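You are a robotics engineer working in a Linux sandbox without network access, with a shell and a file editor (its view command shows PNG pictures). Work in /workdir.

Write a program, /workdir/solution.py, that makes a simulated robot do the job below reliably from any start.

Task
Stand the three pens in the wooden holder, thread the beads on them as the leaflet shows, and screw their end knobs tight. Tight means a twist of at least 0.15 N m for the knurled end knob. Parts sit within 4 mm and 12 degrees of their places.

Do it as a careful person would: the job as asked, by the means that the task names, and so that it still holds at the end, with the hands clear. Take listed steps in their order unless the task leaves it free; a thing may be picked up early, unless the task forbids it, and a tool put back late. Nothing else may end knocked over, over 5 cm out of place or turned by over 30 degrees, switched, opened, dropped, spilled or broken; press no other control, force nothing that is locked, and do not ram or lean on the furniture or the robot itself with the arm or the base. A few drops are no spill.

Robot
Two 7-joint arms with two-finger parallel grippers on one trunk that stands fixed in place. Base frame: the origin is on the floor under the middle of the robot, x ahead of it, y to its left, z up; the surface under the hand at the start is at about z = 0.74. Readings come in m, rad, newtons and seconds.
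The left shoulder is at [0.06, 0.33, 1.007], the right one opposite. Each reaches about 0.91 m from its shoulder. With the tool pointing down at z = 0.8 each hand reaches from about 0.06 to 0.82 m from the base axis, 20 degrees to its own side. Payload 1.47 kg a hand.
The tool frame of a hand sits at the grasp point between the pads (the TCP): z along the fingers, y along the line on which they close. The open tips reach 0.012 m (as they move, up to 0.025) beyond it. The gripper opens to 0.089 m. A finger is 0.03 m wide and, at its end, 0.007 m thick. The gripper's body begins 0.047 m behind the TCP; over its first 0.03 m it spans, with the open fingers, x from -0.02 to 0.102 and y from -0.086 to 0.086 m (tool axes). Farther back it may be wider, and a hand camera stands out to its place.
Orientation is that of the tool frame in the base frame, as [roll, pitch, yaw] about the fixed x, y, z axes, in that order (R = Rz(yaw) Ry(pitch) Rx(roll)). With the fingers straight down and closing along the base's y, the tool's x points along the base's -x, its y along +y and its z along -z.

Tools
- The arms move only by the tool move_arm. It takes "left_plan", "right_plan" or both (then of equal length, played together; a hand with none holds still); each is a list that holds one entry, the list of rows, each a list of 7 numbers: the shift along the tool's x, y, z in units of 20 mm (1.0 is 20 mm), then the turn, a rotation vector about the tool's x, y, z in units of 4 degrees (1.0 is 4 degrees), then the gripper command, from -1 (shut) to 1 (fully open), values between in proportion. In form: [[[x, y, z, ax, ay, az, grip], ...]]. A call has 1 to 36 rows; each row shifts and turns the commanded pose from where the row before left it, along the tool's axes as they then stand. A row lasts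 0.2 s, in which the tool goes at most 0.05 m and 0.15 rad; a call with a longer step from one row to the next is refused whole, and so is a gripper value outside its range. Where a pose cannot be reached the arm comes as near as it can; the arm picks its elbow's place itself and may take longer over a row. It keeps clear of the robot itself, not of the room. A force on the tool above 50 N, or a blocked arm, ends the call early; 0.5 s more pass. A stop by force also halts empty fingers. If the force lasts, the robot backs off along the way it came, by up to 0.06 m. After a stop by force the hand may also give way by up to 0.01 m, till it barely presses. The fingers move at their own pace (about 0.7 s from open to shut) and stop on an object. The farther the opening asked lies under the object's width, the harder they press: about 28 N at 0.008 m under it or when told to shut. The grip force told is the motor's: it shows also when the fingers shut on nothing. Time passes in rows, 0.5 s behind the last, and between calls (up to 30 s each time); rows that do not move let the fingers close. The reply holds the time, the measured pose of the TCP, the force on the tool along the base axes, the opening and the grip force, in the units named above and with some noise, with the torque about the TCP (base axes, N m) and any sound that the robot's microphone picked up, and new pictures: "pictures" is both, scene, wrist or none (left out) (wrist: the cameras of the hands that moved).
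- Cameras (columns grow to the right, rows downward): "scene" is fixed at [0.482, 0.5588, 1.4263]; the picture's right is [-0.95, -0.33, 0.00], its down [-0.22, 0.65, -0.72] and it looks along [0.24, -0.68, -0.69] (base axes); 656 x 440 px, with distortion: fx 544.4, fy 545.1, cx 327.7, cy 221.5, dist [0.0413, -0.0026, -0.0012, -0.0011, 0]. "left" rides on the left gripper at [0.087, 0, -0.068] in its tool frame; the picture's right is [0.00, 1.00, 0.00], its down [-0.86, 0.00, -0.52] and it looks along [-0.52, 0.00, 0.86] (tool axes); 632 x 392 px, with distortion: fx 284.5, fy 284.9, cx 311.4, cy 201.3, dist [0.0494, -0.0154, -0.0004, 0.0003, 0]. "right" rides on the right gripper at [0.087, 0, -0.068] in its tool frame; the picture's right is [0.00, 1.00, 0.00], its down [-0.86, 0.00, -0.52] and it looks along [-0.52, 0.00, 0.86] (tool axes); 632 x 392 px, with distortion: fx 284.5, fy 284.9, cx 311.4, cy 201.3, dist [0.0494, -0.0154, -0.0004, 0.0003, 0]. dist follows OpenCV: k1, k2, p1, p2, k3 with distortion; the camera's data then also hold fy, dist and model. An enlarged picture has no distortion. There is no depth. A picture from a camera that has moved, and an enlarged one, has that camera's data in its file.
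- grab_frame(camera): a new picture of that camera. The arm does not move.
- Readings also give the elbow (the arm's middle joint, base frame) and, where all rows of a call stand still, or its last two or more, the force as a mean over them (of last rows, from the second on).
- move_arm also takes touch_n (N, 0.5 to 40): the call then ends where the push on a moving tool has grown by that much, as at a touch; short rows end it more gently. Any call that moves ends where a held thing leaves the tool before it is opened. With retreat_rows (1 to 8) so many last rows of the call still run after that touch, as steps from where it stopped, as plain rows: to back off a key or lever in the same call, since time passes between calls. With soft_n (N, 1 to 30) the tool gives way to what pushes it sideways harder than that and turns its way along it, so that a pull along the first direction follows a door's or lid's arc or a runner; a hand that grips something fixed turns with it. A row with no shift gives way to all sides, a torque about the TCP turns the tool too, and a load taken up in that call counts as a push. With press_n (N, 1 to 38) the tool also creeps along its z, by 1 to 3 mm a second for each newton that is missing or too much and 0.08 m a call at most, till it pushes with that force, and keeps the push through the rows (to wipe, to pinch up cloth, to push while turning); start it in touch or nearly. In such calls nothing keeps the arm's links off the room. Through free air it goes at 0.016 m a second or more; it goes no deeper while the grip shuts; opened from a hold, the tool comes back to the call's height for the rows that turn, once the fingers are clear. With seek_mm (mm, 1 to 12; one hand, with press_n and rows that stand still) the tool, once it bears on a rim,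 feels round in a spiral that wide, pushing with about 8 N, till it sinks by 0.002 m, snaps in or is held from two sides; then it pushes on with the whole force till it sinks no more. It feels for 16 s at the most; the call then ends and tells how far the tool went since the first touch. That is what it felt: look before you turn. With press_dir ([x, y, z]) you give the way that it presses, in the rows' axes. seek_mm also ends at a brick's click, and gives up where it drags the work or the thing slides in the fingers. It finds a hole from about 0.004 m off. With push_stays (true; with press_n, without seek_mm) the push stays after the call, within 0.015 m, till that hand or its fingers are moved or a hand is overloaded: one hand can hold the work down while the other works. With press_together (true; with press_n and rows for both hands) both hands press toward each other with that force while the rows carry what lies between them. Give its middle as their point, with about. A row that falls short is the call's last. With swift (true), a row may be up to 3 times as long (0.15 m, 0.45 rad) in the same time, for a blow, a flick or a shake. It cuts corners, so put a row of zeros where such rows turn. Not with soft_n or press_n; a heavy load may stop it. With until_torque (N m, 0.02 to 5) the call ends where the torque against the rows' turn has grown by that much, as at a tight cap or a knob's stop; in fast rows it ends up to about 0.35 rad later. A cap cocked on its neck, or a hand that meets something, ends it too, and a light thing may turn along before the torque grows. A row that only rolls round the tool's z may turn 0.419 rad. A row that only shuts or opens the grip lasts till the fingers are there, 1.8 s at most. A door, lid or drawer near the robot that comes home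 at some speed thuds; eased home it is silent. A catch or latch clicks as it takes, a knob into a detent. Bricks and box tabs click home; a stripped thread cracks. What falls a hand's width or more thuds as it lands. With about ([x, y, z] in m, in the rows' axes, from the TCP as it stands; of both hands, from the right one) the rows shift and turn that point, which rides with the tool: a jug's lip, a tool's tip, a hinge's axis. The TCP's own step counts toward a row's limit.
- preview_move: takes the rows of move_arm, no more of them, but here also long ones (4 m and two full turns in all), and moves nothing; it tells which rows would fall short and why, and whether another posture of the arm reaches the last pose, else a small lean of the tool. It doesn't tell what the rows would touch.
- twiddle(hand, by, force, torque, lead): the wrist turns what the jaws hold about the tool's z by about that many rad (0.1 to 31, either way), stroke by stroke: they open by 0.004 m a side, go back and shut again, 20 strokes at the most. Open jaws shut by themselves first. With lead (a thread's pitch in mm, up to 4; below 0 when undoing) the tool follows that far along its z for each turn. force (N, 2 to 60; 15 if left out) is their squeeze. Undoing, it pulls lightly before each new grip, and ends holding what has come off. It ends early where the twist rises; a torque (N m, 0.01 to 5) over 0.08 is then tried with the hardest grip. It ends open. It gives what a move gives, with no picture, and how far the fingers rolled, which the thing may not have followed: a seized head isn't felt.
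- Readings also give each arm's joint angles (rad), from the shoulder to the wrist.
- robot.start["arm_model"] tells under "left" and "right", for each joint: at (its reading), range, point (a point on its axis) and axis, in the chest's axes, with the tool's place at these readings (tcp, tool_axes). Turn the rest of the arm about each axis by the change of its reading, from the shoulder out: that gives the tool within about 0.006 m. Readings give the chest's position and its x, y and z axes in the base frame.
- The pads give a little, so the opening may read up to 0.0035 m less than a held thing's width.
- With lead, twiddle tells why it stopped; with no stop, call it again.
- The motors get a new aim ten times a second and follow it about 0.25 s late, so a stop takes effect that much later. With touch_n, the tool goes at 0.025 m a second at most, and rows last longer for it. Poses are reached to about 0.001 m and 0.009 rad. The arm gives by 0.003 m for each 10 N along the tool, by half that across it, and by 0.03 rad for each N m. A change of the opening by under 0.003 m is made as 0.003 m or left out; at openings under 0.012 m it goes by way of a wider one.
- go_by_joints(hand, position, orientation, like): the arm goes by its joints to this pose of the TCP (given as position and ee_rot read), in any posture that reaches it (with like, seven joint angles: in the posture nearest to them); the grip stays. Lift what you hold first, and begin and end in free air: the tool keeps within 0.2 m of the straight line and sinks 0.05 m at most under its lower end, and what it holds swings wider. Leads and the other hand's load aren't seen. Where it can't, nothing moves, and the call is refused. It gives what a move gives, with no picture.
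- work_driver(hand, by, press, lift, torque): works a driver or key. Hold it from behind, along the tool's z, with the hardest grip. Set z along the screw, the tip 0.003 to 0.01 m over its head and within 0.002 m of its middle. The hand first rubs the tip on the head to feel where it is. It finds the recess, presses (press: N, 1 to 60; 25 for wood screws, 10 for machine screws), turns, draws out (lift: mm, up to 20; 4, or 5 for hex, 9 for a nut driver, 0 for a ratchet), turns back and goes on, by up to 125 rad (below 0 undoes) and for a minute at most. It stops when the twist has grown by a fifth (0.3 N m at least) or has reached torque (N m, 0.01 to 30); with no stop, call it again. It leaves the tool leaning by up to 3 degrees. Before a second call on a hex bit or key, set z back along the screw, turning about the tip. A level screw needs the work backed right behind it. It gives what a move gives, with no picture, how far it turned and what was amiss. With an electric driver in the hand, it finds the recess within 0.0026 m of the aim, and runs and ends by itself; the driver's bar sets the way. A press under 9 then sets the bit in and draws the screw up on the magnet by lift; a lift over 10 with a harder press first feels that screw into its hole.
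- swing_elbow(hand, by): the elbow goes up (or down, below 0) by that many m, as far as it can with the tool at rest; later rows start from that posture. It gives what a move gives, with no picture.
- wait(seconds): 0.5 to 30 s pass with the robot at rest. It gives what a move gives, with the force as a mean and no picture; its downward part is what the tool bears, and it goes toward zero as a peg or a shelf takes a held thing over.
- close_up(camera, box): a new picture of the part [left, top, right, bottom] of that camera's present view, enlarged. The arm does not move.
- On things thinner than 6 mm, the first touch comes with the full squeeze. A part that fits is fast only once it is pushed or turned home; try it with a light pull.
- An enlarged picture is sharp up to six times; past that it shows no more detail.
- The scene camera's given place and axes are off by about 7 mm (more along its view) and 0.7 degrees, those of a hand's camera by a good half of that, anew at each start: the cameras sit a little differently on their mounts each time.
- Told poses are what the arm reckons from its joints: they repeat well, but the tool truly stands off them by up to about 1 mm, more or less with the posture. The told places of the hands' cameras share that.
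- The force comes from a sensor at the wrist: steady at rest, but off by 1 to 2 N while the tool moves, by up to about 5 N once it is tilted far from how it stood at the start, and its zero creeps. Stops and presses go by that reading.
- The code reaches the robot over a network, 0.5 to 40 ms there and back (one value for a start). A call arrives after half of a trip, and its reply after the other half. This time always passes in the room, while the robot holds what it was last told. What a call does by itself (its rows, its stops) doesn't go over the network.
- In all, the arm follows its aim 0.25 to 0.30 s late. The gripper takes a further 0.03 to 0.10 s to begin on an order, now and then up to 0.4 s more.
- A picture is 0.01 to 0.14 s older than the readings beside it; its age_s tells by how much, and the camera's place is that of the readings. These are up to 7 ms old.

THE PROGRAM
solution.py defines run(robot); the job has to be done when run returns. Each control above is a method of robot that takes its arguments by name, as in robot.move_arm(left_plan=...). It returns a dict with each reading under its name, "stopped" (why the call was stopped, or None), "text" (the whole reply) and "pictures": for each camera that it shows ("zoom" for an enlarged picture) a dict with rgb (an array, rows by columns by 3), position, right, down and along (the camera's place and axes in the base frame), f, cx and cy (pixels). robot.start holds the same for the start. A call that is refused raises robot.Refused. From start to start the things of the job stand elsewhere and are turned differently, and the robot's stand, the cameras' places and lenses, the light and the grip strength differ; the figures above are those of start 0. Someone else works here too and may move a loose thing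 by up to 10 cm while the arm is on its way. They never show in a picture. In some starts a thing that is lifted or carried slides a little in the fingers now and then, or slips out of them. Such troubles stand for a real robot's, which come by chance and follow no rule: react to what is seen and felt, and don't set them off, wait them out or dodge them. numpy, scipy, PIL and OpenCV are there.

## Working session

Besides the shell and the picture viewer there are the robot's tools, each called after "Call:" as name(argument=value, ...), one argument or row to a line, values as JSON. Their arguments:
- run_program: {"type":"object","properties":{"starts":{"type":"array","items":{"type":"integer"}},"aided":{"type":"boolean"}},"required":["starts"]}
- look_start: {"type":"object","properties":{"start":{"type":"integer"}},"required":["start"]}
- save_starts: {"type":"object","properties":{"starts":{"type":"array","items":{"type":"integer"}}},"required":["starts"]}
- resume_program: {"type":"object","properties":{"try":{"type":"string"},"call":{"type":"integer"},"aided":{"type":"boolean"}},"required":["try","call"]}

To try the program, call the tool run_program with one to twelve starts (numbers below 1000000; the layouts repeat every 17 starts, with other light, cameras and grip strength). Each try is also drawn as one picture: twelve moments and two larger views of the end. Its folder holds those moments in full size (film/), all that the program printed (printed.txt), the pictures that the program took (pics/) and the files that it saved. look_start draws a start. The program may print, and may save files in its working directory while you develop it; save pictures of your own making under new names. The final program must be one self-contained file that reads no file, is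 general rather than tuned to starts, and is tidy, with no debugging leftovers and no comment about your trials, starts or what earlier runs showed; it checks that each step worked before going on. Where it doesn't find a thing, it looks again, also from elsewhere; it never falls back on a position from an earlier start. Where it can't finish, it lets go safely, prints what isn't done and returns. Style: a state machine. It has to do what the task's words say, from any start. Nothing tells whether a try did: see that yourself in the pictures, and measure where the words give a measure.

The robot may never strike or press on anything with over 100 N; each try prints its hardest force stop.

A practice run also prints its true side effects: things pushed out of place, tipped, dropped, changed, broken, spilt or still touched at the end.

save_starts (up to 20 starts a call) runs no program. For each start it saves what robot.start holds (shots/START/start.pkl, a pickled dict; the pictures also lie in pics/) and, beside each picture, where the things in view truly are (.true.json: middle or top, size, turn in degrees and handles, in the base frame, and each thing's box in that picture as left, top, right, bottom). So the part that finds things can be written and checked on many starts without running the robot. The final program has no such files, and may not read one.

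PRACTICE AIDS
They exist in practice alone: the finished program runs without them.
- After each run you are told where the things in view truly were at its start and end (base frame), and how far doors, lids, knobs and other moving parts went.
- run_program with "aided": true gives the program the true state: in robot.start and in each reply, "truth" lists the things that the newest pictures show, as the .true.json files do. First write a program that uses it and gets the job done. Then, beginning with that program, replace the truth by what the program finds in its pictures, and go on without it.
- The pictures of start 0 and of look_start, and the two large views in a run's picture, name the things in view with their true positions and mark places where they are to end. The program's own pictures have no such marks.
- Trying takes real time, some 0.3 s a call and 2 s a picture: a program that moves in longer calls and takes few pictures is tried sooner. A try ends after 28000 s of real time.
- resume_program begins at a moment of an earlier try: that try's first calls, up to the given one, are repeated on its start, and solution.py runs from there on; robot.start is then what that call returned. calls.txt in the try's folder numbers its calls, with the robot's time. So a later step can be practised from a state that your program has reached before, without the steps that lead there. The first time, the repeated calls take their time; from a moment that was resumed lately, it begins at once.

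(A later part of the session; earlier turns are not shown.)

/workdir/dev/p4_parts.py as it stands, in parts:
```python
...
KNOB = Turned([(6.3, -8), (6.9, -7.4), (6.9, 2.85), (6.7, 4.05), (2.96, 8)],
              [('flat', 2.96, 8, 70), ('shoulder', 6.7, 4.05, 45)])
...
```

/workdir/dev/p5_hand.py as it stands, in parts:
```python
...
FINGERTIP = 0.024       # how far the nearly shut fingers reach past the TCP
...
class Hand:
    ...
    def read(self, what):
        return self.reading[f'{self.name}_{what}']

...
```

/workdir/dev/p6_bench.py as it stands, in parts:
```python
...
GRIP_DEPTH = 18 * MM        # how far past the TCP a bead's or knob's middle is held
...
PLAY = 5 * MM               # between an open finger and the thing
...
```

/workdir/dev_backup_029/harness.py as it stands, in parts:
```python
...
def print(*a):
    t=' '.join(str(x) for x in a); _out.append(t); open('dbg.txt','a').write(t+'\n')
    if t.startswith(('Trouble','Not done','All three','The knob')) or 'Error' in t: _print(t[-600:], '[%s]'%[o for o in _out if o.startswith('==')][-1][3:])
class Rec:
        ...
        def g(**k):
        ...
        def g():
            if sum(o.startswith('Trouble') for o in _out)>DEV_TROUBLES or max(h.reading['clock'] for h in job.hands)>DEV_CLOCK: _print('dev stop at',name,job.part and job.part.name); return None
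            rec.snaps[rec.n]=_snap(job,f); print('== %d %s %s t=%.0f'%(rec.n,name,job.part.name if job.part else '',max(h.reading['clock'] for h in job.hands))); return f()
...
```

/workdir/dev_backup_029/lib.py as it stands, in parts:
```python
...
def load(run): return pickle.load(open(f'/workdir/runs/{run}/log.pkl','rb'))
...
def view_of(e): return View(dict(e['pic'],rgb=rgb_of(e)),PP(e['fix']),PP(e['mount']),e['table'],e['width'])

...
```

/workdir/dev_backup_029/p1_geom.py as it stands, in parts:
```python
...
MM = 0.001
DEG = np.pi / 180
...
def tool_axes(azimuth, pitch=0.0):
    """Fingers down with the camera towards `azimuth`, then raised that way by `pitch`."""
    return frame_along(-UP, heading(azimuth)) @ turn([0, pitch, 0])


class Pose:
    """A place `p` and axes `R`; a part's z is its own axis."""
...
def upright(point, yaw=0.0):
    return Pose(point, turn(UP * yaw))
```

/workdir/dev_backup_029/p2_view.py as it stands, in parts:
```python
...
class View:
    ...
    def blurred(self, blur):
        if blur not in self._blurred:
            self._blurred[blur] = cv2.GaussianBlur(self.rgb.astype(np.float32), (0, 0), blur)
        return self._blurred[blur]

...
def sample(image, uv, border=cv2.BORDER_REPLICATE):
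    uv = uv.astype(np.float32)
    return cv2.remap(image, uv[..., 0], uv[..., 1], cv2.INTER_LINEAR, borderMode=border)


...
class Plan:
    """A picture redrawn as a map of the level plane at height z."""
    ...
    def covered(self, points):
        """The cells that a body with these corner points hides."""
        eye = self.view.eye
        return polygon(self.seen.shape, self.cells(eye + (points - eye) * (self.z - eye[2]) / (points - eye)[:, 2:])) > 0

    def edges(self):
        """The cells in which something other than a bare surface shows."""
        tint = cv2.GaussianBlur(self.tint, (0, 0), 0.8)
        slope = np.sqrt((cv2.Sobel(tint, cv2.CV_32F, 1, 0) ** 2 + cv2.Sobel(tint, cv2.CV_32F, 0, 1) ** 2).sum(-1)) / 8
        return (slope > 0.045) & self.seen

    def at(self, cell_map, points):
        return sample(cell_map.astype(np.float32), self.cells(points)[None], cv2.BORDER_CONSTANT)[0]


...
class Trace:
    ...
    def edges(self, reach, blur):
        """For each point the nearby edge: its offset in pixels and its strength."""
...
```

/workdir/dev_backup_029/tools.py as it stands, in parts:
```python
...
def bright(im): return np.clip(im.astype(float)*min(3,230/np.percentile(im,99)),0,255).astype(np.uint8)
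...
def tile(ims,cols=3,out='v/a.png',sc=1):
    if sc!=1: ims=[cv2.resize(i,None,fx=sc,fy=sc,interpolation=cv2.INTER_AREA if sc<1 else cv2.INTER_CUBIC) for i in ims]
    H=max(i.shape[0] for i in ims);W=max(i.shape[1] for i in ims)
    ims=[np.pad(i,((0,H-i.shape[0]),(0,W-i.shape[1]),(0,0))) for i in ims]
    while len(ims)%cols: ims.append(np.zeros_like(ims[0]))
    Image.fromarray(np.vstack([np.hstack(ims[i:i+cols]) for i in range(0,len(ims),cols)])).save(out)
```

```bash
cd /workdir && cat dev/harness.py dev/lib.py dev/build.py dev/show.py dev/ed.py; ls runs | tail -5; ls runs/ | wc -l; ls shots | tr '\n' ' '
```

```text
# ---- dev recorder
import pickle as _pk, sys as _sys, traceback as _tb
np.set_printoptions(precision=3, suppress=True, linewidth=200)
_out=[]; _print=print
def print(*a):
    t=' '.join(str(x) for x in a); _out.append(t); open('dbg.txt','a').write(t+'\n')
    if t.startswith(('Trouble','Not done','All three','The knob')) or 'Error' in t: _print(t[-600:], '[%s]'%[o for o in _out if o.startswith('==')][-1][3:])
class Rec:
    def __init__(s,robot): s._r=robot; s.start=robot.start; s.Refused=robot.Refused; s.log=[]; s.n=0; s.job=None; s.margin={}; s.snaps={}; s.joints=[]
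    def __getattr__(s,name):
        f=getattr(s._r,name)
        def g(**k):
            r=f(**k); s.n+=1
            if s.job:
                fr=_sys._getframe(1); st=[]
                while fr:
                    if isinstance(fr.f_locals.get('self'),Job) and fr.f_code.co_name not in('run','<genexpr>','<listcomp>'): st.append(fr.f_code.co_name)
                    fr=fr.f_back
                tag='/'.join(st[::-1])
                for c,p in (r.get('pictures') or {}).items():
                    h=getattr(s.job,k.get('camera',c),s.job.hand); p=dict(p); p['rgb']=cv2.imencode('.jpg',p['rgb'],[1,97,cv2.IMWRITE_JPEG_SAMPLING_FACTOR,cv2.IMWRITE_JPEG_SAMPLING_FACTOR_444])[1]
                    P=lambda q: q and (q.p,q.R); part=s.job.part
                    s.log.append(dict(tag=tag,n=s.n,cam=h.name,pic=p,truth=r.get('truth'),fix=P(h.fix),mount=P(h.mount),table=h.table,width=h.width,held=P(h.held),holder=P(s.job.holder),part=part and part.name,pose=part and P(part.pose),hole=part and part.hole))
                for hn in ('left','right'):
                    if hn+'_joint angles' in r:
                        q=np.array(r[hn+'_joint angles']); rg=np.array(s.job.robot_start['arm_model'][hn]['range']); m=np.minimum(q-rg[:,0],rg[:,1]-q)
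                        ey=abs(r[hn+'_elbow'][1]); s.joints.append((s.n,tag,name,hn,q,r[hn+'_elbow'],r[hn+'_position'],r['clock']))
                        if ey>s.margin.get(hn+' elbow',(0,))[0]: s.margin[hn+' elbow']=(round(ey,3),s.n,tag)
                        if m.min()<s.margin.get(hn,(9,))[0]: s.margin[hn]=(round(float(m.min()),2),'q%d'%(m.argmin()+1),s.n,tag)
            if r.get('stopped'):
                if 'as was asked' not in r['stopped'] and 'amount asked' not in r['stopped']: print('   [call %d %s stopped: %s]'%(s.n,name,r['stopped']))
            elif 'out of reach' in r['text']: print('   [call %d %s]'%(s.n,[l for l in r['text'].split('\n') if 'out of reach' in l]))
            for l in r['text'].split('\n'):
                if 'sound' in l.lower() and 'no sound' not in l.lower() and name!='close_up' and name!='grab_frame': print('   [call %d %s]'%(s.n,l[:150]))
            return r
        return g
def _snap(job,state):
    hs=[{k:v for k,v in h.__dict__.items() if k not in('robot','blank','reading')} for h in job.hands]
    def enc(o):
        if isinstance(o,Pose): return ('Pose',o.p,o.R)
        if isinstance(o,View): return None
        if isinstance(o,Turned): return ('Shape',[ROUND,FLOWER,KNOB].index(o))
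        if isinstance(o,Hand): return ('Hand',o.name)
        if isinstance(o,Part): return ('Part',o.name)
        if isinstance(o,dict): return {k:enc(v) for k,v in o.items()}
        if isinstance(o,list): return [enc(v) for v in o]
        return o
    return dict(state=state.__name__,hands=enc(hs),parts=[enc(p.__dict__) for p in job.parts],job=enc({k:v for k,v in job.__dict__.items() if k not in('left','right','hands','parts','robot_start') and not callable(v) or isinstance(v,Pose)}))
def _restore(job,sn):
    def dec(o):
        if isinstance(o,tuple) and o and isinstance(o[0],str):
            if o[0]=='Pose': return Pose(o[1],o[2])
            if o[0]=='Shape': return [ROUND,FLOWER,KNOB][o[1]]
            if o[0]=='Hand': return getattr(job,o[1])
            if o[0]=='Part': return [p for p in job.parts if p.name==o[1]][0]
        if isinstance(o,dict): return {k:dec(v) for k,v in o.items()}
        if isinstance(o,list): return [dec(v) for v in o]
        return o
    for h,d in zip(job.hands,sn['hands']): h.__dict__.update(dec(d))
    by={p.name:p for p in job.parts}; job.parts=[by[d['name']] for d in sn['parts']]
    for p,d in zip(job.parts,sn['parts']): p.__dict__.update(dec(d))
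    job.__dict__.update(dec(sn['job'])); return getattr(job,sn['state'])
def run(robot):
    rec=Rec(robot); state=None; now=robot.start
    if RESUME:
        old=_pk.loads(__import__('zlib').decompress(__import__('base64').b64decode(RESUME))); rec.start=old['start']; rec.n=old['n']
        for c in ('left','right'): rec.start['pictures'][c]['rgb']=np.zeros((392,632,3),np.uint8)
    job=Job(rec); job.robot_start=rec.start; rec.job=job
    if RESUME:
        state=_restore(job,old['snap'])
        r=rec.wait(seconds=0.5)
        for h in job.hands: h.reading=r
    def wrapped(name):
        f=getattr(job,name)
        def g():
            if sum(o.startswith('Trouble') for o in _out)>DEV_TROUBLES or max(h.reading['clock'] for h in job.hands)>DEV_CLOCK: _print('dev stop at',name,job.part and job.part.name); return None
            rec.snaps[rec.n]=_snap(job,f); print('== %d %s %s t=%.0f'%(rec.n,name,job.part.name if job.part else '',max(h.reading['clock'] for h in job.hands))); return f()
        g.__name__=name; return g
    for name in STATES: 
        if hasattr(job,name): setattr(job,name,wrapped(name))
    try: job.run(state and getattr(job,state.__name__))
    except Exception: print(_tb.format_exc()[-900:])
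    print('margins',rec.margin,'t',max(h.reading['clock'] for h in job.hands))
    _pk.dump(dict(start=rec.start,log=rec.log,snaps=rec.snaps,joints=rec.joints),open('log.pkl','wb'))
STATES='survey find_holder fetch_holder calibrate find_part pick_pen stand_pen pick_turned thread_bead lay_down start_knob hold_pen run_down tighten_knob recover give_up finish'.split()
def rounded(d): return {str(k):round(v,2) for k,v in sorted(d.items())}
DEV_TROUBLES=7; DEV_CLOCK=1500
def knob_truth(job):
    if not job.robot_start.get('truth') and not RESUME: return ''
    t=job.left.robot._r.grab_frame(camera='left').get('truth') or []; job.left.robot.n+=1; ax=job.on_axis(job.part,0)
    return [(int(x['yaw']),x['centre'][2]) for x in t if norm(np.array(x['centre'][:2])-ax[:2])<0.012 and x['name'][:4]=='knur']
import os,re
_parts=[f for f in sorted(os.listdir('/workdir/dev')) if re.match(r'p\d_.*\.py$',f)]
for _f in _parts: exec(compile(open('/workdir/dev/'+_f).read(),_f,'exec'))
exec(open('/workdir/dev/tools.py').read())
def load(run): return pickle.load(open(f'/workdir/runs/{run}/log.pkl','rb'))
def table_of(d,cam):
    e=[e for e in d['log'] if e['tag']=='survey' and e['cam']==cam][0]
    return np.median(View(e['pic']).colours(np.array([[x,y,0.74] for x in np.arange(0.40,0.5,0.01) for y in np.arange(-0.45,0.35,0.01)])),0)
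def tpose(t): return upright(t['centre'],t['yaw']*DEG)
def rgb_of(e):
    r=e['pic']['rgb']; return r if r.ndim==3 else cv2.imdecode(r,1)
def PP(x): return x and Pose(*x)
def view_of(e): return View(dict(e['pic'],rgb=rgb_of(e)),PP(e['fix']),PP(e['mount']),e['table'],e['width'])

def rounded(d): return {str(k):round(v,2) for k,v in sorted(d.items())}
"""build.py final | dev [run call] [extra.py]"""
import sys,os,re,pickle,zlib,base64
os.chdir('/workdir')
src=''.join(open('dev/'+f).read() for f in sorted(os.listdir('dev')) if re.match(r'p\d_.*\.py$',f))
a=sys.argv[1:]
if a[0]=='final': src=''.join(l for l in src.splitlines(True) if '#DBG' not in l)
if a[0]=='dev':
    extra=[x for x in a if x.endswith('.py')]; a=[x for x in a if x not in extra]
    src+=open('dev/harness.py').read()
    res=''
    if len(a)>1:
        d=pickle.load(open(f'runs/{a[1]}/log.pkl','rb')); n=int(a[2]); st=dict(d['start']); st.pop('truth',None)
        st['pictures']={c:{k:v for k,v in st['pictures'][c].items() if k!='rgb'} for c in ('left','right')}
        res=base64.b64encode(zlib.compress(pickle.dumps(dict(start=st,n=n,snap=d['snaps'][n])))).decode()
    src+=f'RESUME={res!r}\n'
    for x in extra: src+=open(x).read()
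open('solution.py','w').write(src); compile(src,'solution.py','exec'); print(len(src.split('\n')),'lines')
exec(open('/workdir/dev/lib.py').read())
d=load(sys.argv[1]); cols=int(sys.argv[2]); sc=float(sys.argv[3])
if len(sys.argv)==4:
    for i,e in enumerate(d['log']): print(i,e['tag'],e['n'],e['cam'],rgb_of(e).shape,round(e['pic']['f']))
    sys.exit()
ims=[]
for a in sys.argv[4:]:
    for i in (range(int(a.split('-')[0]),int(a.split('-')[1])+1) if '-' in a else [int(a)]):
        e=d['log'][i]; im=bright(rgb_of(e)).copy(); cv2.putText(im,f"{i} #{e['n']} {e['tag'].split('/')[-1]} {e.get('part')}",(3,18),0,0.6,(255,0,0),2); ims.append(im)
tile(ims,cols,sc=sc)
def sub(f,a,b,n=1):
    f='/workdir/dev/'+[x for x in __import__('os').listdir('/workdir/dev') if x.startswith(f)][0]
    s=open(f).read(); assert s.count(a)>=1,(f,a); assert n==0 or s.count(a)==n,(f,a,s.count(a)); open(f,'w').write(s.replace(a,b))
030_start27
030_start29
030_start31
030_start32
030_start40
51
0 1 10 11 12 13 14 15 16 2 3 4 5 6 7 8 9 
```

```bash
cd /workdir && ls runs/030_start19 && grep -n "Trouble\|==" runs/030_start19/dbg.txt | sed -n 1,200p | cut -c1-140
```

```text
calls.txt
dbg.txt
film
film.png
log.pkl
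pics
printed.txt
solution.py
1:== 0 survey  t=0
4:== 7 find_holder  t=15
6:== 11 fetch_holder  t=20
10:== 36 calibrate  t=66
15:== 56 find_part pink pen t=100
18:== 61 pick_pen pink pen t=108
21:== 68 stand_pen pink pen t=118
28:== 86 find_part teal pen t=143
30:== 89 pick_pen teal pen t=148
33:== 96 stand_pen teal pen t=157
39:== 113 find_part purple pen t=180
41:== 116 pick_pen purple pen t=185
44:== 123 stand_pen purple pen t=194
52:== 141 find_part white round bead t=219
57:== 147 pick_turned white round bead t=227
61:== 155 thread_bead white round bead t=240
66:Trouble: the white round bead does not go onto the rod.
67:== 163 recover white round bead t=249
68:== 168 lay_down white round bead t=256
70:== 175 find_part white round bead t=269
73:== 178 pick_turned white round bead t=272
77:== 186 thread_bead white round bead t=283
84:== 199 find_part orange round bead t=298
87:== 202 pick_turned orange round bead t=301
91:== 210 thread_bead orange round bead t=311
98:== 223 find_part green round bead t=328
101:== 226 pick_turned green round bead t=331
105:== 234 thread_bead green round bead t=342
112:== 247 find_part red flower bead t=357
115:== 250 pick_turned red flower bead t=360
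119:== 258 thread_bead red flower bead t=372
126:== 271 find_part white flower bead t=387
129:== 274 pick_turned white flower bead t=391
133:== 282 thread_bead white flower bead t=402
140:== 295 find_part yellow flower bead t=418
143:== 298 pick_turned yellow flower bead t=422
147:== 306 thread_bead yellow flower bead t=433
154:== 319 find_part yellow round bead t=449
157:== 322 pick_turned yellow round bead t=452
161:== 330 thread_bead yellow round bead t=464
168:== 343 find_part blue round bead t=478
172:== 347 pick_turned blue round bead t=482
176:== 355 thread_bead blue round bead t=494
183:== 368 find_part pink round bead t=508
186:== 371 pick_turned pink round bead t=511
190:== 379 thread_bead pink round bead t=522
197:== 392 find_part knob of the pink pen t=537
200:== 397 pick_turned knob of the pink pen t=543
204:Trouble: the knob of the pink pen is not where it was.
205:== 401 recover knob of the pink pen t=548
206:== 403 find_part knob of the pink pen t=551
208:== 406 pick_turned knob of the pink pen t=553
212:== 414 start_knob knob of the pink pen t=563
221:== 427 hold_pen knob of the pink pen t=581
225:== 435 run_down knob of the pink pen t=598
234:== 478 tighten_knob knob of the pink pen t=673
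240:== 509 find_part knob of the teal pen t=717
243:== 514 pick_turned knob of the teal pen t=723
247:Trouble: the fingers met something beside the knob of the teal pen.
248:== 520 recover knob of the teal pen t=731
249:== 522 find_part knob of the teal pen t=733
251:== 525 pick_turned knob of the teal pen t=735
255:Trouble: the fingers met something beside the knob of the teal pen.
256:== 531 recover knob of the teal pen t=743
257:== 533 find_part knob of the teal pen t=745
259:== 536 pick_turned knob of the teal pen t=747
263:Trouble: the fingers met something beside the knob of the teal pen.
264:== 542 recover knob of the teal pen t=754
265:== 544 find_part knob of the teal pen t=756
267:== 547 pick_turned knob of the teal pen t=759
271:Trouble: the fingers met something beside the knob of the teal pen.
272:== 553 recover knob of the teal pen t=766
273:== 555 find_part knob of the teal pen t=768
275:== 558 pick_turned knob of the teal pen t=771
279:== 566 start_knob knob of the teal pen t=782
287:== 579 hold_pen knob of the teal pen t=801
290:== 587 run_down knob of the teal pen t=818
299:== 630 tighten_knob knob of the teal pen t=891
305:== 661 find_part knob of the purple pen t=938
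308:== 666 pick_turned knob of the purple pen t=945
312:== 674 start_knob knob of the purple pen t=954
321:== 687 hold_pen knob of the purple pen t=973
324:== 695 run_down knob of the purple pen t=989
333:== 738 tighten_knob knob of the purple pen t=1064
339:== 769 finish  t=1110
```

```bash
cd /workdir && cat runs/030_start40/dbg.txt | cut -c1-220 | head -40; python - <<'E'
import pickle,glob
import numpy as np
np.set_printoptions(precision=2,suppress=True)
for s in range(17):
    d=pickle.load(open(f'shots/{s}/start.pkl','rb'))
    print(s,np.array(d['left_joint angles']),np.array(d['right_joint angles']),np.array(d['left_position']),np.array(d['right_position']))
E
```

```text
== 0 survey  t=0
   [call 4 ["right hand out of reach, approached as far as the arm can: row 9 (row 9: the arm would meet the robot's body; short by 0.005 m and 0.07 rad)"]]
Trouble: right arm: the pose is out of reach.
== 4 recover  t=10
== 6 find_holder  t=11
   swing left [ 0.  -0.2  0.3  2.3 -0.1  0.6  0.4] [-0.  -0.1  0.1  2.1  0.1  1.  -0.4] [0.0948, 0.328, 1.3029] [ 0.2 -0.1  0.1]
   [call 9 ['right hand out of reach, approached as far as the arm can: row 2 (row 2: joint 7 at its end (1 is at the shoulder); short by 0.012 m and 0.122 rad)']]
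Trouble: right arm: the pose is out of reach.
== 9 recover  t=15
== 11 find_holder  t=17
   [call 12 ['right hand out of reach, approached as far as the arm can: row 2 (row 2: joint 7 at its end (1 is at the shoulder); short by 0.012 m and 0.122 rad)']]
Trouble: right arm: the pose is out of reach.
== 12 recover  t=18
== 14 find_holder  t=20
   [call 15 ['right hand out of reach, approached as far as the arm can: row 2 (row 2: joint 7 at its end (1 is at the shoulder); short by 0.012 m and 0.122 rad)']]
Trouble: right arm: the pose is out of reach.
== 15 recover  t=21
== 17 find_holder  t=23
   [call 18 ['right hand out of reach, approached as far as the arm can: row 2 (row 2: joint 7 at its end (1 is at the shoulder); short by 0.012 m and 0.122 rad)']]
Trouble: right arm: the pose is out of reach.
== 18 recover  t=24
== 20 find_holder  t=26
   [call 21 ['right hand out of reach, approached as far as the arm can: row 2 (row 2: joint 7 at its end (1 is at the shoulder); short by 0.012 m and 0.122 rad)']]
Trouble: right arm: the pose is out of reach.
== 21 recover  t=27
== 23 find_holder  t=28
   [call 24 ['right hand out of reach, approached as far as the arm can: row 2 (row 2: joint 7 at its end (1 is at the shoulder); short by 0.012 m and 0.122 rad)']]
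Trouble: right arm: the pose is out of reach.
== 24 recover  t=30
== 26 find_holder  t=31
   [call 27 ['right hand out of reach, approached as far as the arm can: row 2 (row 2: joint 7 at its end (1 is at the shoulder); short by 0.012 m and 0.122 rad)']]
Trouble: right arm: the pose is out of reach.
margins {'left elbow': (0.332, 1, 'survey'), 'left': (0.83, 'q4', 2, 'survey'), 'right elbow': (0.166, 2, 'survey'), 'right': (-0.01, 'q7', 4, 'survey')} t 32.3
0 [ 0.68 -0.3  -0.26  2.12 -0.08  1.32 -2.69] [ 1.41 -0.53 -0.81  2.04 -0.38  1.49 -2.43] [0.42 0.18 1.04] [ 0.42 -0.2   1.08]
1 [ 0.68 -0.25 -0.25  2.16 -0.07  1.23 -2.67] [ 1.46 -0.46 -0.84  2.   -0.34  1.46 -2.43] [0.43 0.17 1.01] [ 0.43 -0.18  1.07]
2 [ 0.69 -0.2  -0.23  2.14 -0.05  1.2  -2.66] [ 1.45 -0.38 -0.89  2.13 -0.3   1.28 -2.45] [0.44 0.15 1.01] [ 0.43 -0.16  1.02]
3 [ 0.71 -0.15 -0.22  2.1  -0.04  1.2  -2.64] [ 1.27 -0.81 -0.68  2.15 -0.48  1.67 -2.43] [0.44 0.13 1.  ] [ 0.37 -0.28  1.09]
4 [ 0.66 -0.36 -0.28  2.22 -0.1   1.27 -2.71] [ 1.37 -0.62 -0.8   2.16 -0.43  1.45 -2.42] [0.41 0.21 1.02] [ 0.41 -0.22  1.05]
5 [ 0.93 -0.38 -0.29  2.06 -0.11  1.45 -2.46] [ 1.39 -0.56 -0.8   2.09 -0.4   1.48 -2.43] [0.37 0.13 1.09] [ 0.41 -0.21  1.07]
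6 [ 0.86 -0.26 -0.19  1.95 -0.05  1.45 -2.45] [ 1.33 -0.7  -0.72  2.08 -0.44  1.62 -2.43] [0.38 0.09 1.09] [ 0.39 -0.25  1.1 ]
7 [ 1.09 -0.4  -0.67  1.98 -0.24  1.48 -2.65] [ 1.4  -0.59 -0.83  2.18 -0.43  1.41 -2.41] [0.44 0.23 1.09] [ 0.41 -0.21  1.04]
8 [ 0.79 -0.15 -0.29  2.07 -0.05  1.22 -2.62] [-0.75 -0.64 -0.1   2.34 -0.07  1.44  2.32] [0.44 0.13 1.01] [ 0.25 -0.56  1.06]
9 [ 0.66 -0.36 -0.26  2.08 -0.09  1.41 -2.71] [ 1.42 -0.52 -0.82  2.05 -0.37  1.47 -2.43] [0.42 0.2  1.07] [ 0.42 -0.19  1.07]
10 [ 0.69 -0.27 -0.25  2.08 -0.07  1.32 -2.68] [-0.77 -0.62 -0.04  2.23 -0.02  1.53  2.34] [0.43 0.17 1.05] [ 0.26 -0.55  1.09]
11 [ 1.14 -0.54 -0.89  2.24 -0.43  1.29 -2.68] [ 1.48 -0.33 -0.9   2.06 -0.27  1.3  -2.46] [0.44 0.3  1.  ] [ 0.44 -0.15  1.03]
12 [ 1.06 -0.38 -0.38  2.05 -0.14  1.45 -2.42] [ 1.34 -0.65 -0.76  2.13 -0.43  1.52 -2.43] [0.37 0.12 1.08] [ 0.4  -0.23  1.07]
13 [ 1.03 -0.36 -0.54  2.06 -0.18  1.39 -2.6 ] [ 0.38 -0.04  0.07  1.84  0.    1.35 -2.69] [0.42 0.19 1.06] [ 0.48 -0.12  1.05]
14 [ 0.88 -0.19 -0.37  1.96 -0.07  1.36 -2.62] [-1.08  0.62  1.49  1.66 -0.63  1.45 -2.67] [0.44 0.14 1.06] [ 0.59 -0.31  1.02]
15 [ 0.7  -0.22 -0.24  2.09 -0.05  1.27 -2.66] [ 1.45 -0.35 -0.87  2.03 -0.27  1.35 -2.46] [0.44 0.16 1.03] [ 0.44 -0.15  1.04]
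16 [ 0.71 -0.14 -0.21  2.04 -0.03  1.24 -2.62] [ 1.39 -0.6  -0.83  2.18 -0.44  1.41 -2.41] [0.45 0.12 1.02] [ 0.41 -0.21  1.04]
```

```bash
cd /workdir && cat dev/kin.py dev/t17.py dev/tools.py; python - <<'E'
import pickle,glob
import numpy as np
np.set_printoptions(precision=2,suppress=True)
for r in sorted(glob.glob('runs/0*/log.pkl')):
    if '030' in r or '029' in r or '026' in r:
        d=pickle.load(open(r,'rb'))['start']
        print(r[5:17],np.array(d['left_joint angles']),np.array(d['right_joint angles']),np.array(d['left_position']),np.array(d['right_position']), np.array(d['right_elbow']))
E
```

```text
class Kin:
    def __init__(s, start, hand):
        m=start['arm_model'][hand]
        s.c=np.array(start['chest position']); s.A=np.array(start['chest axes']).T
        s.at=np.array(m['at']); s.rng=np.array(m['range']); s.pt=np.array(m['point']); s.ax=np.array(m['axis'])
        s.ax/=np.linalg.norm(s.ax,axis=1)[:,None]
        s.tcp=np.array(m['tcp']); s.R0=np.array(m['tool_axes']).T
    def fk(s,q):
        R=s.A.copy(); t=s.c.copy(); P=[];A=[]
        for i in range(7):
            P.append(R@s.pt[i]+t); A.append(R@s.ax[i])
            Ri=cv2.Rodrigues(s.ax[i]*(q[i]-s.at[i]))[0]
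            t=t+R@(s.pt[i]-Ri@s.pt[i]); R=R@Ri
        return R@s.tcp+t, R@s.R0, np.array(P), np.array(A)
    def ik(s,p,R,q0,n=80,pref=None):
        q=np.array(q0,float)
        for i in range(n):
            p1,R1,P,A=s.fk(q)
            e=np.r_[p-p1,0.3*cv2.Rodrigues(R@R1.T)[0].ravel()]
            if np.linalg.norm(e)<2e-5 and (pref is None or i>20): break
            J=np.vstack([np.cross(A,p1-P).T,0.3*A.T])
            Ji=J.T@np.linalg.inv(J@J.T+1e-4*np.eye(6))
            d=Ji@e
            if pref is not None and i<=20: d+=0.3*(np.eye(7)-Ji@J)@(pref-q)
            d*=min(1,0.3/max(1e-9,np.abs(d).max()))
            q=np.clip(q+d,s.rng[:,0]+0.03,s.rng[:,1]-0.03)
        return q,np.linalg.norm(e)
    def best(s,p,R,qnow,side,tries=24,seed=0):
        rng=np.random.default_rng(seed); out=[]
        for t in range(tries):
            q0=np.array(qnow,float) if t==0 else np.array([rng.uniform(-1,1.5),rng.uniform(0,1),rng.uniform(-1,1),rng.uniform(1,2.4),rng.uniform(-3,3),rng.uniform(0.5,2),rng.uniform(-3,3)])
            q,e=s.ik(p,R,q0)
            if e>2e-4: continue
            P=s.fk(q)[2]
            margin=np.minimum(q-s.rng[:,0],s.rng[:,1]-q).min()
            c=0.1*np.abs(q-qnow).sum()+3*max(0,0.4-margin)-3*(P[3][2]-1.2)-3*min(P[4][2],0.95)+5*max(0,0.25-side*P[3][1])+2*max(0,0.4-abs(q[5]))
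            out.append((c,q))
        out.sort(key=lambda a:a[0]); return out[0][1] if out else None
def goj(g,h,p,R):
    K=Kin(g.r.start,h); p=np.array(p,float)
    q=K.best(p,R,np.array(g.last[h+'_joint angles']),1 if h=='left' else -1)
    try:
        r=g.call('go_by_joints',hand=h,position=[float(v) for v in p],orientation=[float(v) for v in Rot.from_matrix(R).as_euler('xyz')],like=[float(v) for v in q])
    except g.r.Refused as e:
        print('REFUSED',e,q); return
    p1,R1=g.pose(h)
    print(g.n,h,'goj',p,'err',(p1-p)*1000,np.degrees(logR(R.T@R1)),'want',q,'q',g.last[h+'_joint angles'],g.last['clock'])
    return r
exec(open('/workdir/dev/lib.py').read()); exec(open('/workdir/dev/kin.py').read())
for run in ('027_start4','027_start8','027_start11'):
    d=load(run); J=d['joints']; last={}
    for n,tag,call,h,q,el,tcp,clock in J:
        if tag.endswith('park/travel') and h in last and not last[h][1].endswith('park/travel') and norm(np.array(tcp)-last[h][6])>0.03 or (tag.endswith('park/travel') and h in last and last[h][2]=='swing_elbow' and norm(np.array(tcp)-last[h][6])>0.03):
            side=1 if h=='left' else -1; K=Kin(d['start'],h); q0=last[h][4]; p,R,_,_=K.fk(q0)
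            q0,_=K.ik(at_height(p,max(p[2],0.99)),R,q0)
            q1,e=K.ik(np.array([0.55,0.3*side,0.99]),tool_axes(-25*DEG*side,10*DEG),[0,0,0,2.2,0,1,-0.5])
            T=[K.fk(q0+t*(q1-q0)) for t in np.linspace(0,1,21)]
            P=np.array([t[0] for t in T]); E=np.array([t[2][3] for t in T])
            print(run[-7:],n,h,q0.round(1),'->',q1.round(1),'z',P[:,2].min().round(2),'y',(P[:,1]*side).min().round(2),(P[:,1]*side).max().round(2),'x',P[:,0].min().round(2),P[:,0].max().round(2),'elb',(E[:,1]*side).max().round(2),'tilt',round(max(np.arccos(min(1,-t[1][2,2])) for t in T)/DEG))
        last[h]=(n,tag,call,h,q,el,tcp,clock)
import pickle, glob, sys, json
from PIL import Image
np.set_printoptions(precision=3, suppress=True, linewidth=170)
def bright(im): return np.clip(im.astype(float)*min(3,230/np.percentile(im,99)),0,255).astype(np.uint8)
def draw(view,outline,pose,hidden=None,im=None,col=(0,255,0),text=None):
    im=bright(view.rgb).copy() if im is None else im
    t=Trace(view,outline,pose,hidden)
    for uv,a in zip(t.uv,t.along):
        cv2.line(im,tuple(np.round((uv-1.5*a)*16).astype(int)),tuple(np.round((uv+1.5*a)*16).astype(int)),col,1,cv2.LINE_AA,4)
    if text: cv2.putText(im,text,(3,14),0,0.45,(255,0,0),1)
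    return im
def tile(ims,cols=3,out='v/a.png',sc=1):
    if sc!=1: ims=[cv2.resize(i,None,fx=sc,fy=sc,interpolation=cv2.INTER_AREA if sc<1 else cv2.INTER_CUBIC) for i in ims]
    H=max(i.shape[0] for i in ims);W=max(i.shape[1] for i in ims)
    ims=[np.pad(i,((0,H-i.shape[0]),(0,W-i.shape[1]),(0,0))) for i in ims]
    while len(ims)%cols: ims.append(np.zeros_like(ims[0]))
    Image.fromarray(np.vstack([np.hstack(ims[i:i+cols]) for i in range(0,len(ims),cols)])).save(out)
026_start4/l [ 0.66 -0.36 -0.28  2.22 -0.1   1.27 -2.71] [ 1.37 -0.62 -0.8   2.16 -0.43  1.45 -2.42] [0.41 0.21 1.02] [ 0.41 -0.22  1.05] [ 0.07 -0.47  1.27]
029_start11/ [ 1.14 -0.54 -0.89  2.24 -0.43  1.29 -2.68] [ 1.48 -0.33 -0.9   2.06 -0.27  1.3  -2.46] [0.44 0.3  1.  ] [ 0.44 -0.15  1.03] [ 0.1  -0.4   1.29]
030_start17/ [ 0.71 -0.15 -0.22  2.1  -0.04  1.18 -2.63] [ 2.   -0.65 -1.55  1.78 -0.66  1.42 -2.56] [0.44 0.13 1.  ] [ 0.56 -0.28  1.  ] [ 0.18 -0.47  1.24]
030_start18/ [ 0.7  -0.23 -0.24  2.07 -0.05  1.29 -2.66] [-0.77 -0.64 -0.04  2.41 -0.03  1.37  2.34] [0.44 0.16 1.04] [ 0.26 -0.55  1.03] [-0.04 -0.24  1.27]
030_start19/ [ 0.68 -0.27 -0.26  2.2  -0.07  1.21 -2.68] [ 1.03 -0.47 -0.38  2.12 -0.17  1.47 -2.44] [0.43 0.18 1.01] [ 0.36 -0.15  1.08] [ 0.03 -0.42  1.29]
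030_start20/ [ 1.06 -0.38 -0.38  2.06 -0.14  1.44 -2.42] [ 1.37 -0.77 -0.79  2.04 -0.52  1.69 -2.47] [0.37 0.12 1.08] [ 0.4  -0.29  1.1 ] [ 0.06 -0.51  1.24]
030_start22/ [ 0.69 -0.23 -0.24  2.17 -0.06  1.2  -2.67] [ 1.81 -0.85 -1.2   2.03 -0.78  1.52 -2.32] [0.43 0.16 1.  ] [ 0.48 -0.25  1.01] [ 0.16 -0.52  1.21]
030_start24/ [ 1.07 -0.54 -0.41  2.13 -0.21  1.51 -2.42] [ 1.45 -0.38 -0.89  2.12 -0.3   1.28 -2.45] [0.35 0.17 1.09] [ 0.43 -0.16  1.02] [ 0.09 -0.41  1.29]
030_start26/ [ 1.34 -0.4  -0.94  2.12 -0.34  1.28 -2.61] [ 1.49 -0.41 -0.88  2.02 -0.32  1.4  -2.44] [0.46 0.23 1.02] [ 0.43 -0.16  1.06] [ 0.09 -0.42  1.29]
030_start27/ [ 0.68 -0.31 -0.26  2.11 -0.08  1.33 -2.69] [ 1.62 -0.53 -1.16  2.05 -0.5   1.35 -2.51] [0.42 0.19 1.05] [ 0.48 -0.24  1.01] [ 0.11 -0.46  1.27]
030_start29/ [ 0.48 -0.08  0.05  1.92  0.    1.3  -2.61] [-1.06 -0.37  0.86  1.99  0.28  1.4   2.86] [0.45 0.1  1.04] [ 0.47 -0.34  1.06] [ 0.06 -0.25  1.29]
030_start31/ [ 1.06 -0.45 -0.4   2.07 -0.17  1.49 -2.42] [-0.73 -0.64 -0.08  2.48 -0.05  1.3   2.36] [0.36 0.14 1.09] [ 0.26 -0.55  1.01] [-0.04 -0.24  1.27]
030_start32/ [ 0.66 -0.33 -0.25  2.01 -0.08  1.45 -2.71] [ 1.45 -0.31 -0.88  2.04 -0.24  1.31 -2.48] [0.42 0.19 1.09] [ 0.44 -0.14  1.03] [ 0.09 -0.39  1.3 ]
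030_start40/ [ 0.45  0.09  0.18  1.92 -0.02  1.13 -2.5 ] [-1.14 -0.7   0.87  2.21  0.52  1.44  2.67] [0.46 0.04 0.97] [ 0.42 -0.32  1.03] [ 0.03 -0.17  1.25]
```

```bash
cd /workdir && grep -h "stopped" runs/*/dbg.txt | sed 's/[0-9.]\+/N/g' | cut -c1-130 | sort | uniq -c | sort -rn | head -20; grep -h "Trouble" runs/030*/dbg.txt | sort | uniq -c | sort -rn; grep -l "left the\|leaves\|slipped" runs/*/dbg.txt runs/*/printed.txt runs/*/calls.txt | head
```

```text
     15    home stopped in row N (ri [N N N] [N, N, N]
     13    home stopped in row N (ri [N N N] [-N, N, N]
      9    home stopped in row N (ri [N N N] [-N, -N, N]
      8 Trouble: right arm: stopped in row N (right hand): the force on the tool passed its limit at N N (the readings are from after the 
      8    [call N move_arm stopped: stopped in row N (right hand): the force on the tool passed its limit at N N (the readings are from a
      7    home stopped in row N (ri [N N N] [N, -N, N]
      6    stroke N stopped in row N (left hand): the torque grew by the amount asked; the [-N, N, N] [N, N, N]
      6    home stopped in row N (ri [N N N ] [N, N, N]
      4 Trouble: right arm: stopped in row N (right hand): the arm was blocked (forearm on something outside); the commanded pose is now t
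      4    seated stopped in row N (le N [ N -N N] [N, N, -N]
      4    seated stopped in row N (le N [ N -N N] [N, -N, -N]
      4    seated stopped in row N (le N [ N  N N] [N, N, -N]
      4    [call N move_arm stopped: stopped in row N (right hand): the arm was blocked (forearm on something outside); the commanded pose
      3    home stopped in row N (ri [N N N ] [-N, N, N]
      3    home stopped in row N (ri [ N -N  N] [N, N, N]
      2    stroke N stopped in row N (left hand): the torque grew by the amount asked; the [N, N, N] [N, N, N]
      2    seated stopped in row N (le N [-N -N N] [N, N, -N]
      2    seated stopped in row N (le N [-N  N N] [-N, N, -N]
      2    seated stopped in row N (le N [ N -N N] [N, -N, N]
      2    seated stopped in row N (le N [ N  -N N] [N, N, -N]
      9 Trouble: right arm: the pose is out of reach.
      7 Trouble: left arm: the pose is out of reach.
      4 Trouble: the fingers met something beside the knob of the teal pen.
      3 Trouble: right arm: stopped in row 5 (right hand): the force on the tool passed its limit at 57 N (the readings are from after the stop); the commanded pose is now the measured one.
      1 Trouble: the white round bead does not go onto the rod.
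      1 Trouble: the knob of the teal pen is not where it was.
      1 Trouble: the knob of the pink pen is not where it was.
      1 Trouble: the knob is not on its pen.
      1 Trouble: the holder was moved.
      1 Trouble: right arm: stopped in row 5 (right hand): the force on the tool passed its limit at 60 N (the readings are from after the stop); the commanded pose is now the measured one.
      1 Trouble: right arm: stopped in row 5 (right hand): the force on the tool passed its limit at 59 N (the readings are from after the stop); the commanded pose is now the measured one.
      1 Trouble: right arm: stopped in row 5 (right hand): the force on the tool passed its limit at 58 N (the readings are from after the stop); the commanded pose is now the measured one.
      1 Trouble: right arm: stopped in row 18 (right hand): the force on the tool passed its limit at 57 N (the readings are from after the stop); the commanded pose is now the measured one.
      1 Trouble: right arm: stopped in row 12 (right hand): the force on the tool passed its limit at 54 N (the readings are from after the stop); the commanded pose is now the measured one.
runs/017_start4/printed.txt
```

```bash
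cd /workdir && sed -n 57,83p runs/030_start19/dbg.txt | cut -c1-230; sed -n 240,279p runs/030_start19/dbg.txt | cut -c1-200; python dev/show.py 030_start19 1 1 | awk '$3>=509 && $3<=566'
```

```text
== 147 pick_turned white round bead t=227
   grasp right -39 [ 0.  0. 18.] [ 0.  0. -1.]
   part [-0.477  0.213 -0.821] [ 615.591 -205.707  752.987] {'bore': 0.96, 'flat': 0.69, 'mouth': 0.95, 'rim': 0.95}
   part [-0.048  0.121 -0.841] [ 615.542 -205.587  752.146] {'bore': 0.9, 'flat': 0.69, 'mouth': 0.83, 'rim': 0.71}
== 155 thread_bead white round bead t=240
   rod [-0.172 -0.519  0.006] {'edge': 0.98, 'rod': 0.94, 'top': 0.62}
   held [ 0.179  0.052 16.984] [-0.194  0.    18.554] [-0.385  0.005 -0.923] [0.61, 0.6, 0.33, 0.81] 0.0185
   held [-0.032  0.049 17.146] [-0.234  0.043 17.385] [-0.673  0.016 -0.74 ] [0.58, 0.64, 0.63, 0.66, 0.61] 0.0185
   miss [ 0.178 -0.644  3.725]
Trouble: the white round bead does not go onto the rod.
== 163 recover white round bead t=249
== 168 lay_down white round bead t=256
   spot [ 0. -0.  0.] 0.0 0.023748599
== 175 find_part white round bead t=269
   candidate [ 0.368 -0.114  0.754] [0.86, 0.49] [ 0.367 -0.116  0.75 ] [-0.002 -0.     1.   ]
      tint [ 0.378 -0.077 -0.159] white 0.96
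== 178 pick_turned white round bead t=272
   grasp right -43 [ 0.  0. 18.] [ 0.  0. -1.]
   part [-0.7   -0.618 -0.23 ] [ 366.785 -116.493  750.099] {'bore': 0.96, 'flat': 0.72, 'mouth': 0.89, 'rim': 0.97}
   part [-0.042  0.205 -1.741] [ 366.743 -116.288  748.358] {'bore': 0.79, 'flat': 0.65, 'mouth': 0.66, 'rim': 0.62}
== 186 thread_bead white round bead t=283
   rod [-0.258 -0.798  0.006] {'edge': 0.92, 'rod': 0.96, 'top': 0.56}
   held [ 0.629  0.02  17.504] [-0.229  0.    17.942] [-0.007 -0.007 -1.   ] [0.78] 0.0187
   held [ 0.465 -0.059 17.639] [ 0.142  0.008 17.982] [-0.004  0.001 -1.   ] [0.79] 0.0187
   miss [-0.027 -0.031  3.056]
   home stopped in row 5 (ri [0.916 1.472 0.462] [0.2, -0.6, 0.3]
   threaded [1.04  1.816 1.402] {'bore': 0.73, 'flat': 0.77, 'mouth': 0.82, 'rim': 0.92}
== 509 find_part knob of the teal pen t=717
   swing right [ 0.5 -0.2  0.2  2.2  0.   1.2 -1.2] [ 0.1 -0.1 -0.1  2.1  0.1  1.  -0.4] [0.0951, -0.3297, 1.3029] [-0.3 -0.9 -0.7]
   candidate [0.604 0.19  0.752] [0.89, 0.27] [0.604 0.19  0.754] [0.007 0.001 1.   ]
== 514 pick_turned knob of the teal pen t=723
   grasp left -7 [ 0.  0. 18.] [ 0.  0. -1.]
   part [-0.212  0.95  -0.528] [604.012 190.517 753.217] {'flat': 0.97, 'rim': 0.83, 'shoulder': 0.57}
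   part [-0.164 -0.082 -0.93 ] [603.848 190.436 752.287] {'flat': 0.47, 'rim': 0.6, 'shoulder': 0.47}
Trouble: the fingers met something beside the knob of the teal pen.
== 520 recover knob of the teal pen t=731
== 522 find_part knob of the teal pen t=733
   candidate [0.604 0.189 0.752] [0.81, 0.27] [0.605 0.189 0.754] [0.008 0.005 1.   ]
== 525 pick_turned knob of the teal pen t=735
   grasp left 23 [ 0.  0. 18.] [ 0.  0. -1.]
   part [-0.174  0.951 -0.624] [604.454 190.311 753.491] {'flat': 1.0, 'rim': 0.84, 'shoulder': 0.64}
   part [-0.057 -0.098 -0.282] [604.398 190.214 753.208] {'flat': 0.9, 'rim': 0.75, 'shoulder': 0.59}
Trouble: the fingers met something beside the knob of the teal pen.
== 531 recover knob of the teal pen t=743
== 533 find_part knob of the teal pen t=745
   candidate [0.604 0.19  0.752] [0.84, 0.26] [0.605 0.189 0.754] [0.007 0.004 1.   ]
== 536 pick_turned knob of the teal pen t=747
   grasp left -37 [ 0.  0. 18.] [ 0.  0. -1.]
   part [-0.366  0.629 -0.873] [604.391 190.046 752.846] {'flat': 0.99, 'rim': 0.79, 'shoulder': 0.81}
   part [-0.074  0.107 -0.44 ] [604.317 190.153 752.406] {'flat': 0.74, 'rim': 0.63, 'shoulder': 0.67}
Trouble: the fingers met something beside the knob of the teal pen.
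== 542 recover knob of the teal pen t=754
== 544 find_part knob of the teal pen t=756
   candidate [0.604 0.19  0.752] [0.83, 0.29] [0.605 0.189 0.754] [0.006 0.005 1.   ]
== 547 pick_turned knob of the teal pen t=759
   grasp left 53 [ 0.  0. 18.] [ 0.  0. -1.]
   part [-0.293  0.926 -0.272] [604.399 190.066 753.268] {'flat': 0.91, 'rim': 0.84, 'shoulder': 0.72}
   part [ 0.003 -0.172 -0.517] [604.402 189.894 752.75 ] {'flat': 0.84, 'rim': 0.68, 'shoulder': 0.69}
Trouble: the fingers met something beside the knob of the teal pen.
== 553 recover knob of the teal pen t=766
== 555 find_part knob of the teal pen t=768
   candidate [0.604 0.189 0.752] [0.84, 0.29] [0.605 0.189 0.754] [0.007 0.004 1.   ]
== 558 pick_turned knob of the teal pen t=771
   grasp left -67 [ 0.  0. 18.] [ 0.  0. -1.]
   part [ 0.09   0.558 -0.653] [604.94  189.741 753.037] {'flat': 0.99, 'rim': 0.77, 'shoulder': 0.86}
   part [-0.016  0.23  -0.797] [604.924 189.971 752.239] {'flat': 0.91, 'rim': 0.64, 'shoulder': 0.62}
== 566 start_knob knob of the teal pen t=782
158 find_part/see_turned/knob_spots 513 left (389, 632, 3) 736
159 find_part/see_turned 514 left (389, 632, 3) 1393
160 pick_turned/refit_turned 516 left (389, 632, 3) 1126
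161 pick_turned/refit_turned 518 left (389, 632, 3) 1326
162 find_part/see_turned/knob_spots 524 left (389, 632, 3) 745
163 find_part/see_turned 525 left (389, 632, 3) 1395
164 pick_turned/refit_turned 527 left (389, 632, 3) 1125
165 pick_turned/refit_turned 529 left (389, 632, 3) 1346
166 find_part/see_turned/knob_spots 535 left (389, 632, 3) 745
167 find_part/see_turned 536 left (389, 632, 3) 1395
168 pick_turned/refit_turned 538 left (389, 632, 3) 1115
169 pick_turned/refit_turned 540 left (389, 632, 3) 1327
170 find_part/see_turned/knob_spots 546 left (389, 632, 3) 745
171 find_part/see_turned 547 left (389, 632, 3) 1395
172 pick_turned/refit_turned 549 left (389, 632, 3) 1129
173 pick_turned/refit_turned 551 left (389, 632, 3) 1326
174 find_part/see_turned/knob_spots 557 left (389, 632, 3) 745
175 find_part/see_turned 558 left (389, 632, 3) 1395
176 pick_turned/refit_turned 560 left (389, 632, 3) 1126
177 pick_turned/refit_turned 562 left (389, 632, 3) 1327
```

```bash
cd /workdir && python dev/show.py 030_start19 2 0.9 158 161 165 177; grep -n "^51[4-9]\|^520" runs/030_start19/calls.txt | cut -c1-250; python - <<'E'
exec(open('/workdir/dev/lib.py').read())
d=load('030_start19')
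for t in d['start']['truth']: print(t['name'],t.get('centre'),t.get('size'),t.get('yaw'))
for j in d['joints']:
    if 518<=j[0]<=521 or 529<=j[0]<=532 or 562<=j[0]<=565: 
        if j[3]=='left': print(j[0],j[1],j[6])
E
```

```text
514:514 723.5 s close_up
515:515 726.1 s move_arm
516:516 726.1 s close_up
517:517 728.0 s move_arm
518:518 728.0 s close_up
519:519 728.9 s move_arm
520:520 730.6 s move_arm
wooden pen holder [0.632, 0.023, 0.761] [0.17, 0.075, 0.042] -5.0
pink bead pen [0.708, 0.225, 0.758] [0.012, 0.014, 0.14] 3.0
white round bead [0.616, -0.205, 0.752] [0.019, 0.019, 0.016] -94.0
red flower bead [0.563, -0.109, 0.752] [0.023, 0.023, 0.016] -94.0
yellow round bead [0.673, -0.255, 0.752] [0.019, 0.019, 0.016] -94.0
teal bead pen [0.711, 0.169, 0.758] [0.012, 0.014, 0.14] 3.0
orange round bead [0.553, -0.246, 0.752] [0.019, 0.019, 0.016] -94.0
white flower bead [0.679, -0.164, 0.752] [0.023, 0.023, 0.016] -94.0
blue round bead [0.623, -0.113, 0.752] [0.019, 0.019, 0.016] -94.0
purple bead pen [0.705, 0.281, 0.758] [0.012, 0.014, 0.14] 3.0
green round bead [0.56, -0.155, 0.752] [0.019, 0.019, 0.016] -94.0
yellow flower bead [0.613, -0.252, 0.752] [0.023, 0.023, 0.016] -94.0
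pink round bead [0.683, -0.118, 0.752] [0.019, 0.019, 0.016] -94.0
knurled end knob [0.603, 0.276, 0.752] [0.014, 0.014, 0.016] 93.0
knurled end knob [0.606, 0.22, 0.752] [0.014, 0.014, 0.016] 93.0
knurled end knob [0.609, 0.164, 0.752] [0.014, 0.014, 0.016] 93.0
519 pick_turned [0.6043, 0.1905, 0.7871]
520 pick_turned [0.6048, 0.1894, 0.7761]
521 recover/withdraw [0.6053, 0.1895, 0.8156]
530 pick_turned [0.605, 0.1908, 0.788]
531 pick_turned [0.6055, 0.1904, 0.7764]
532 recover/withdraw [0.605, 0.1904, 0.8151]
563 pick_turned [0.6047, 0.1897, 0.7874]
564 pick_turned [0.6055, 0.1903, 0.7701]
565 pick_turned [0.6054, 0.1903, 0.7701]
```

View /workdir/v/a.png

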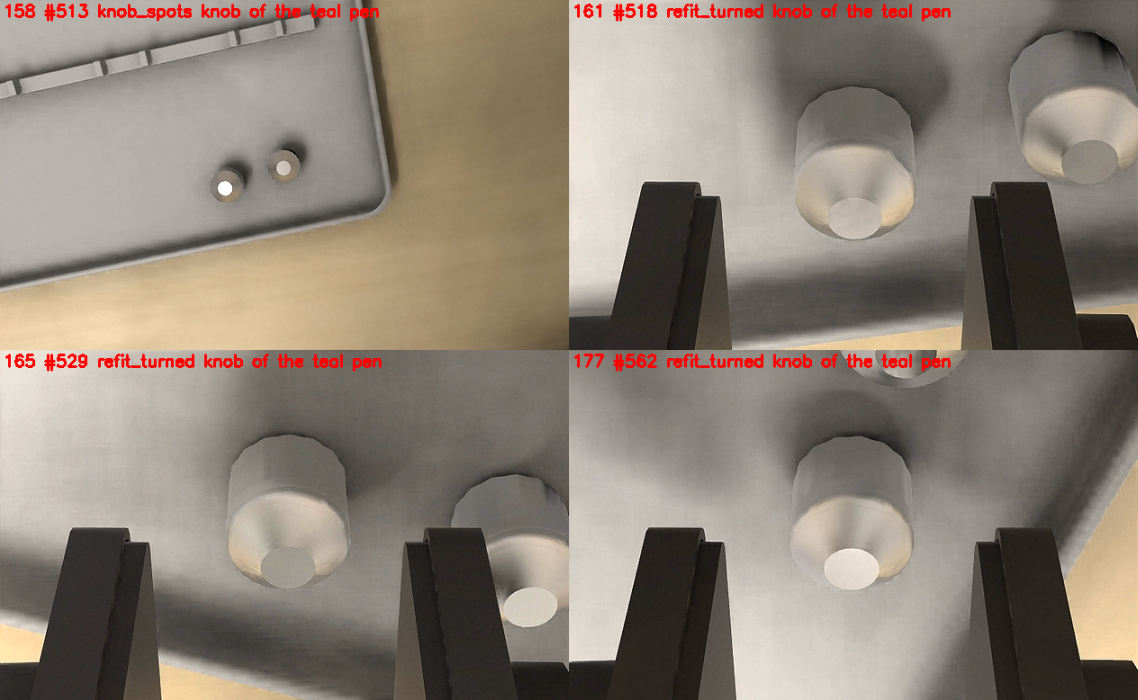

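```bash
cd /workdir && cat > dev/t18.py <<'E'
exec(open('/workdir/dev/lib.py').read())
d=load('030_start19'); e=d['log'][159]; v=view_of(e)
pose=upright([0.604,0.19,0.754]); radius=KNOB.radius
plan = Plan(v, pose.p[2], pose.p - 0.04, pose.p + 0.04)
busy = plan.edges() & ~plan.covered(pose(1.25 * KNOB.surface[::23]))
ends = np.array([[x, side * (radius + PLAY + y), FINGERTIP] for x in np.linspace(-18, 18, 19) * MM for y in np.linspace(-1, 11, 7) * MM for side in (1, -1)])
for az in np.arange(-97,90,15):
    out=[]
    for aside in (0,9*MM,-9*MM):
        axes=tool_axes(az*DEG); g=Pose(pose.p-axes@[aside,0,GRIP_DEPTH],axes)
        out.append(round(float(plan.at(busy,g(ends)).mean()),3))
    print(az,out)
im=sample(v.blurred(1),plan.uv).astype(np.uint8)
tile([cv2.resize(bright(im),None,fx=6,fy=6),cv2.resize(np.dstack([busy*255,plan.seen*100,busy*0]).astype(np.uint8),None,fx=6,fy=6,interpolation=0)],2)
E
python dev/t18.py
```

```text
-97 [0.316, 0.262, 0.434]
-82 [0.294, 0.325, 0.278]
-67 [0.239, 0.316, 0.174]
-52 [0.199, 0.23, 0.185]
-37 [0.218, 0.183, 0.22]
-22 [0.207, 0.23, 0.181]
-7 [0.189, 0.334, 0.121]
8 [0.195, 0.376, 0.109]
23 [0.243, 0.347, 0.131]
38 [0.296, 0.348, 0.141]
53 [0.328, 0.452, 0.154]
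68 [0.327, 0.5, 0.181]
83 [0.316, 0.434, 0.262]
```

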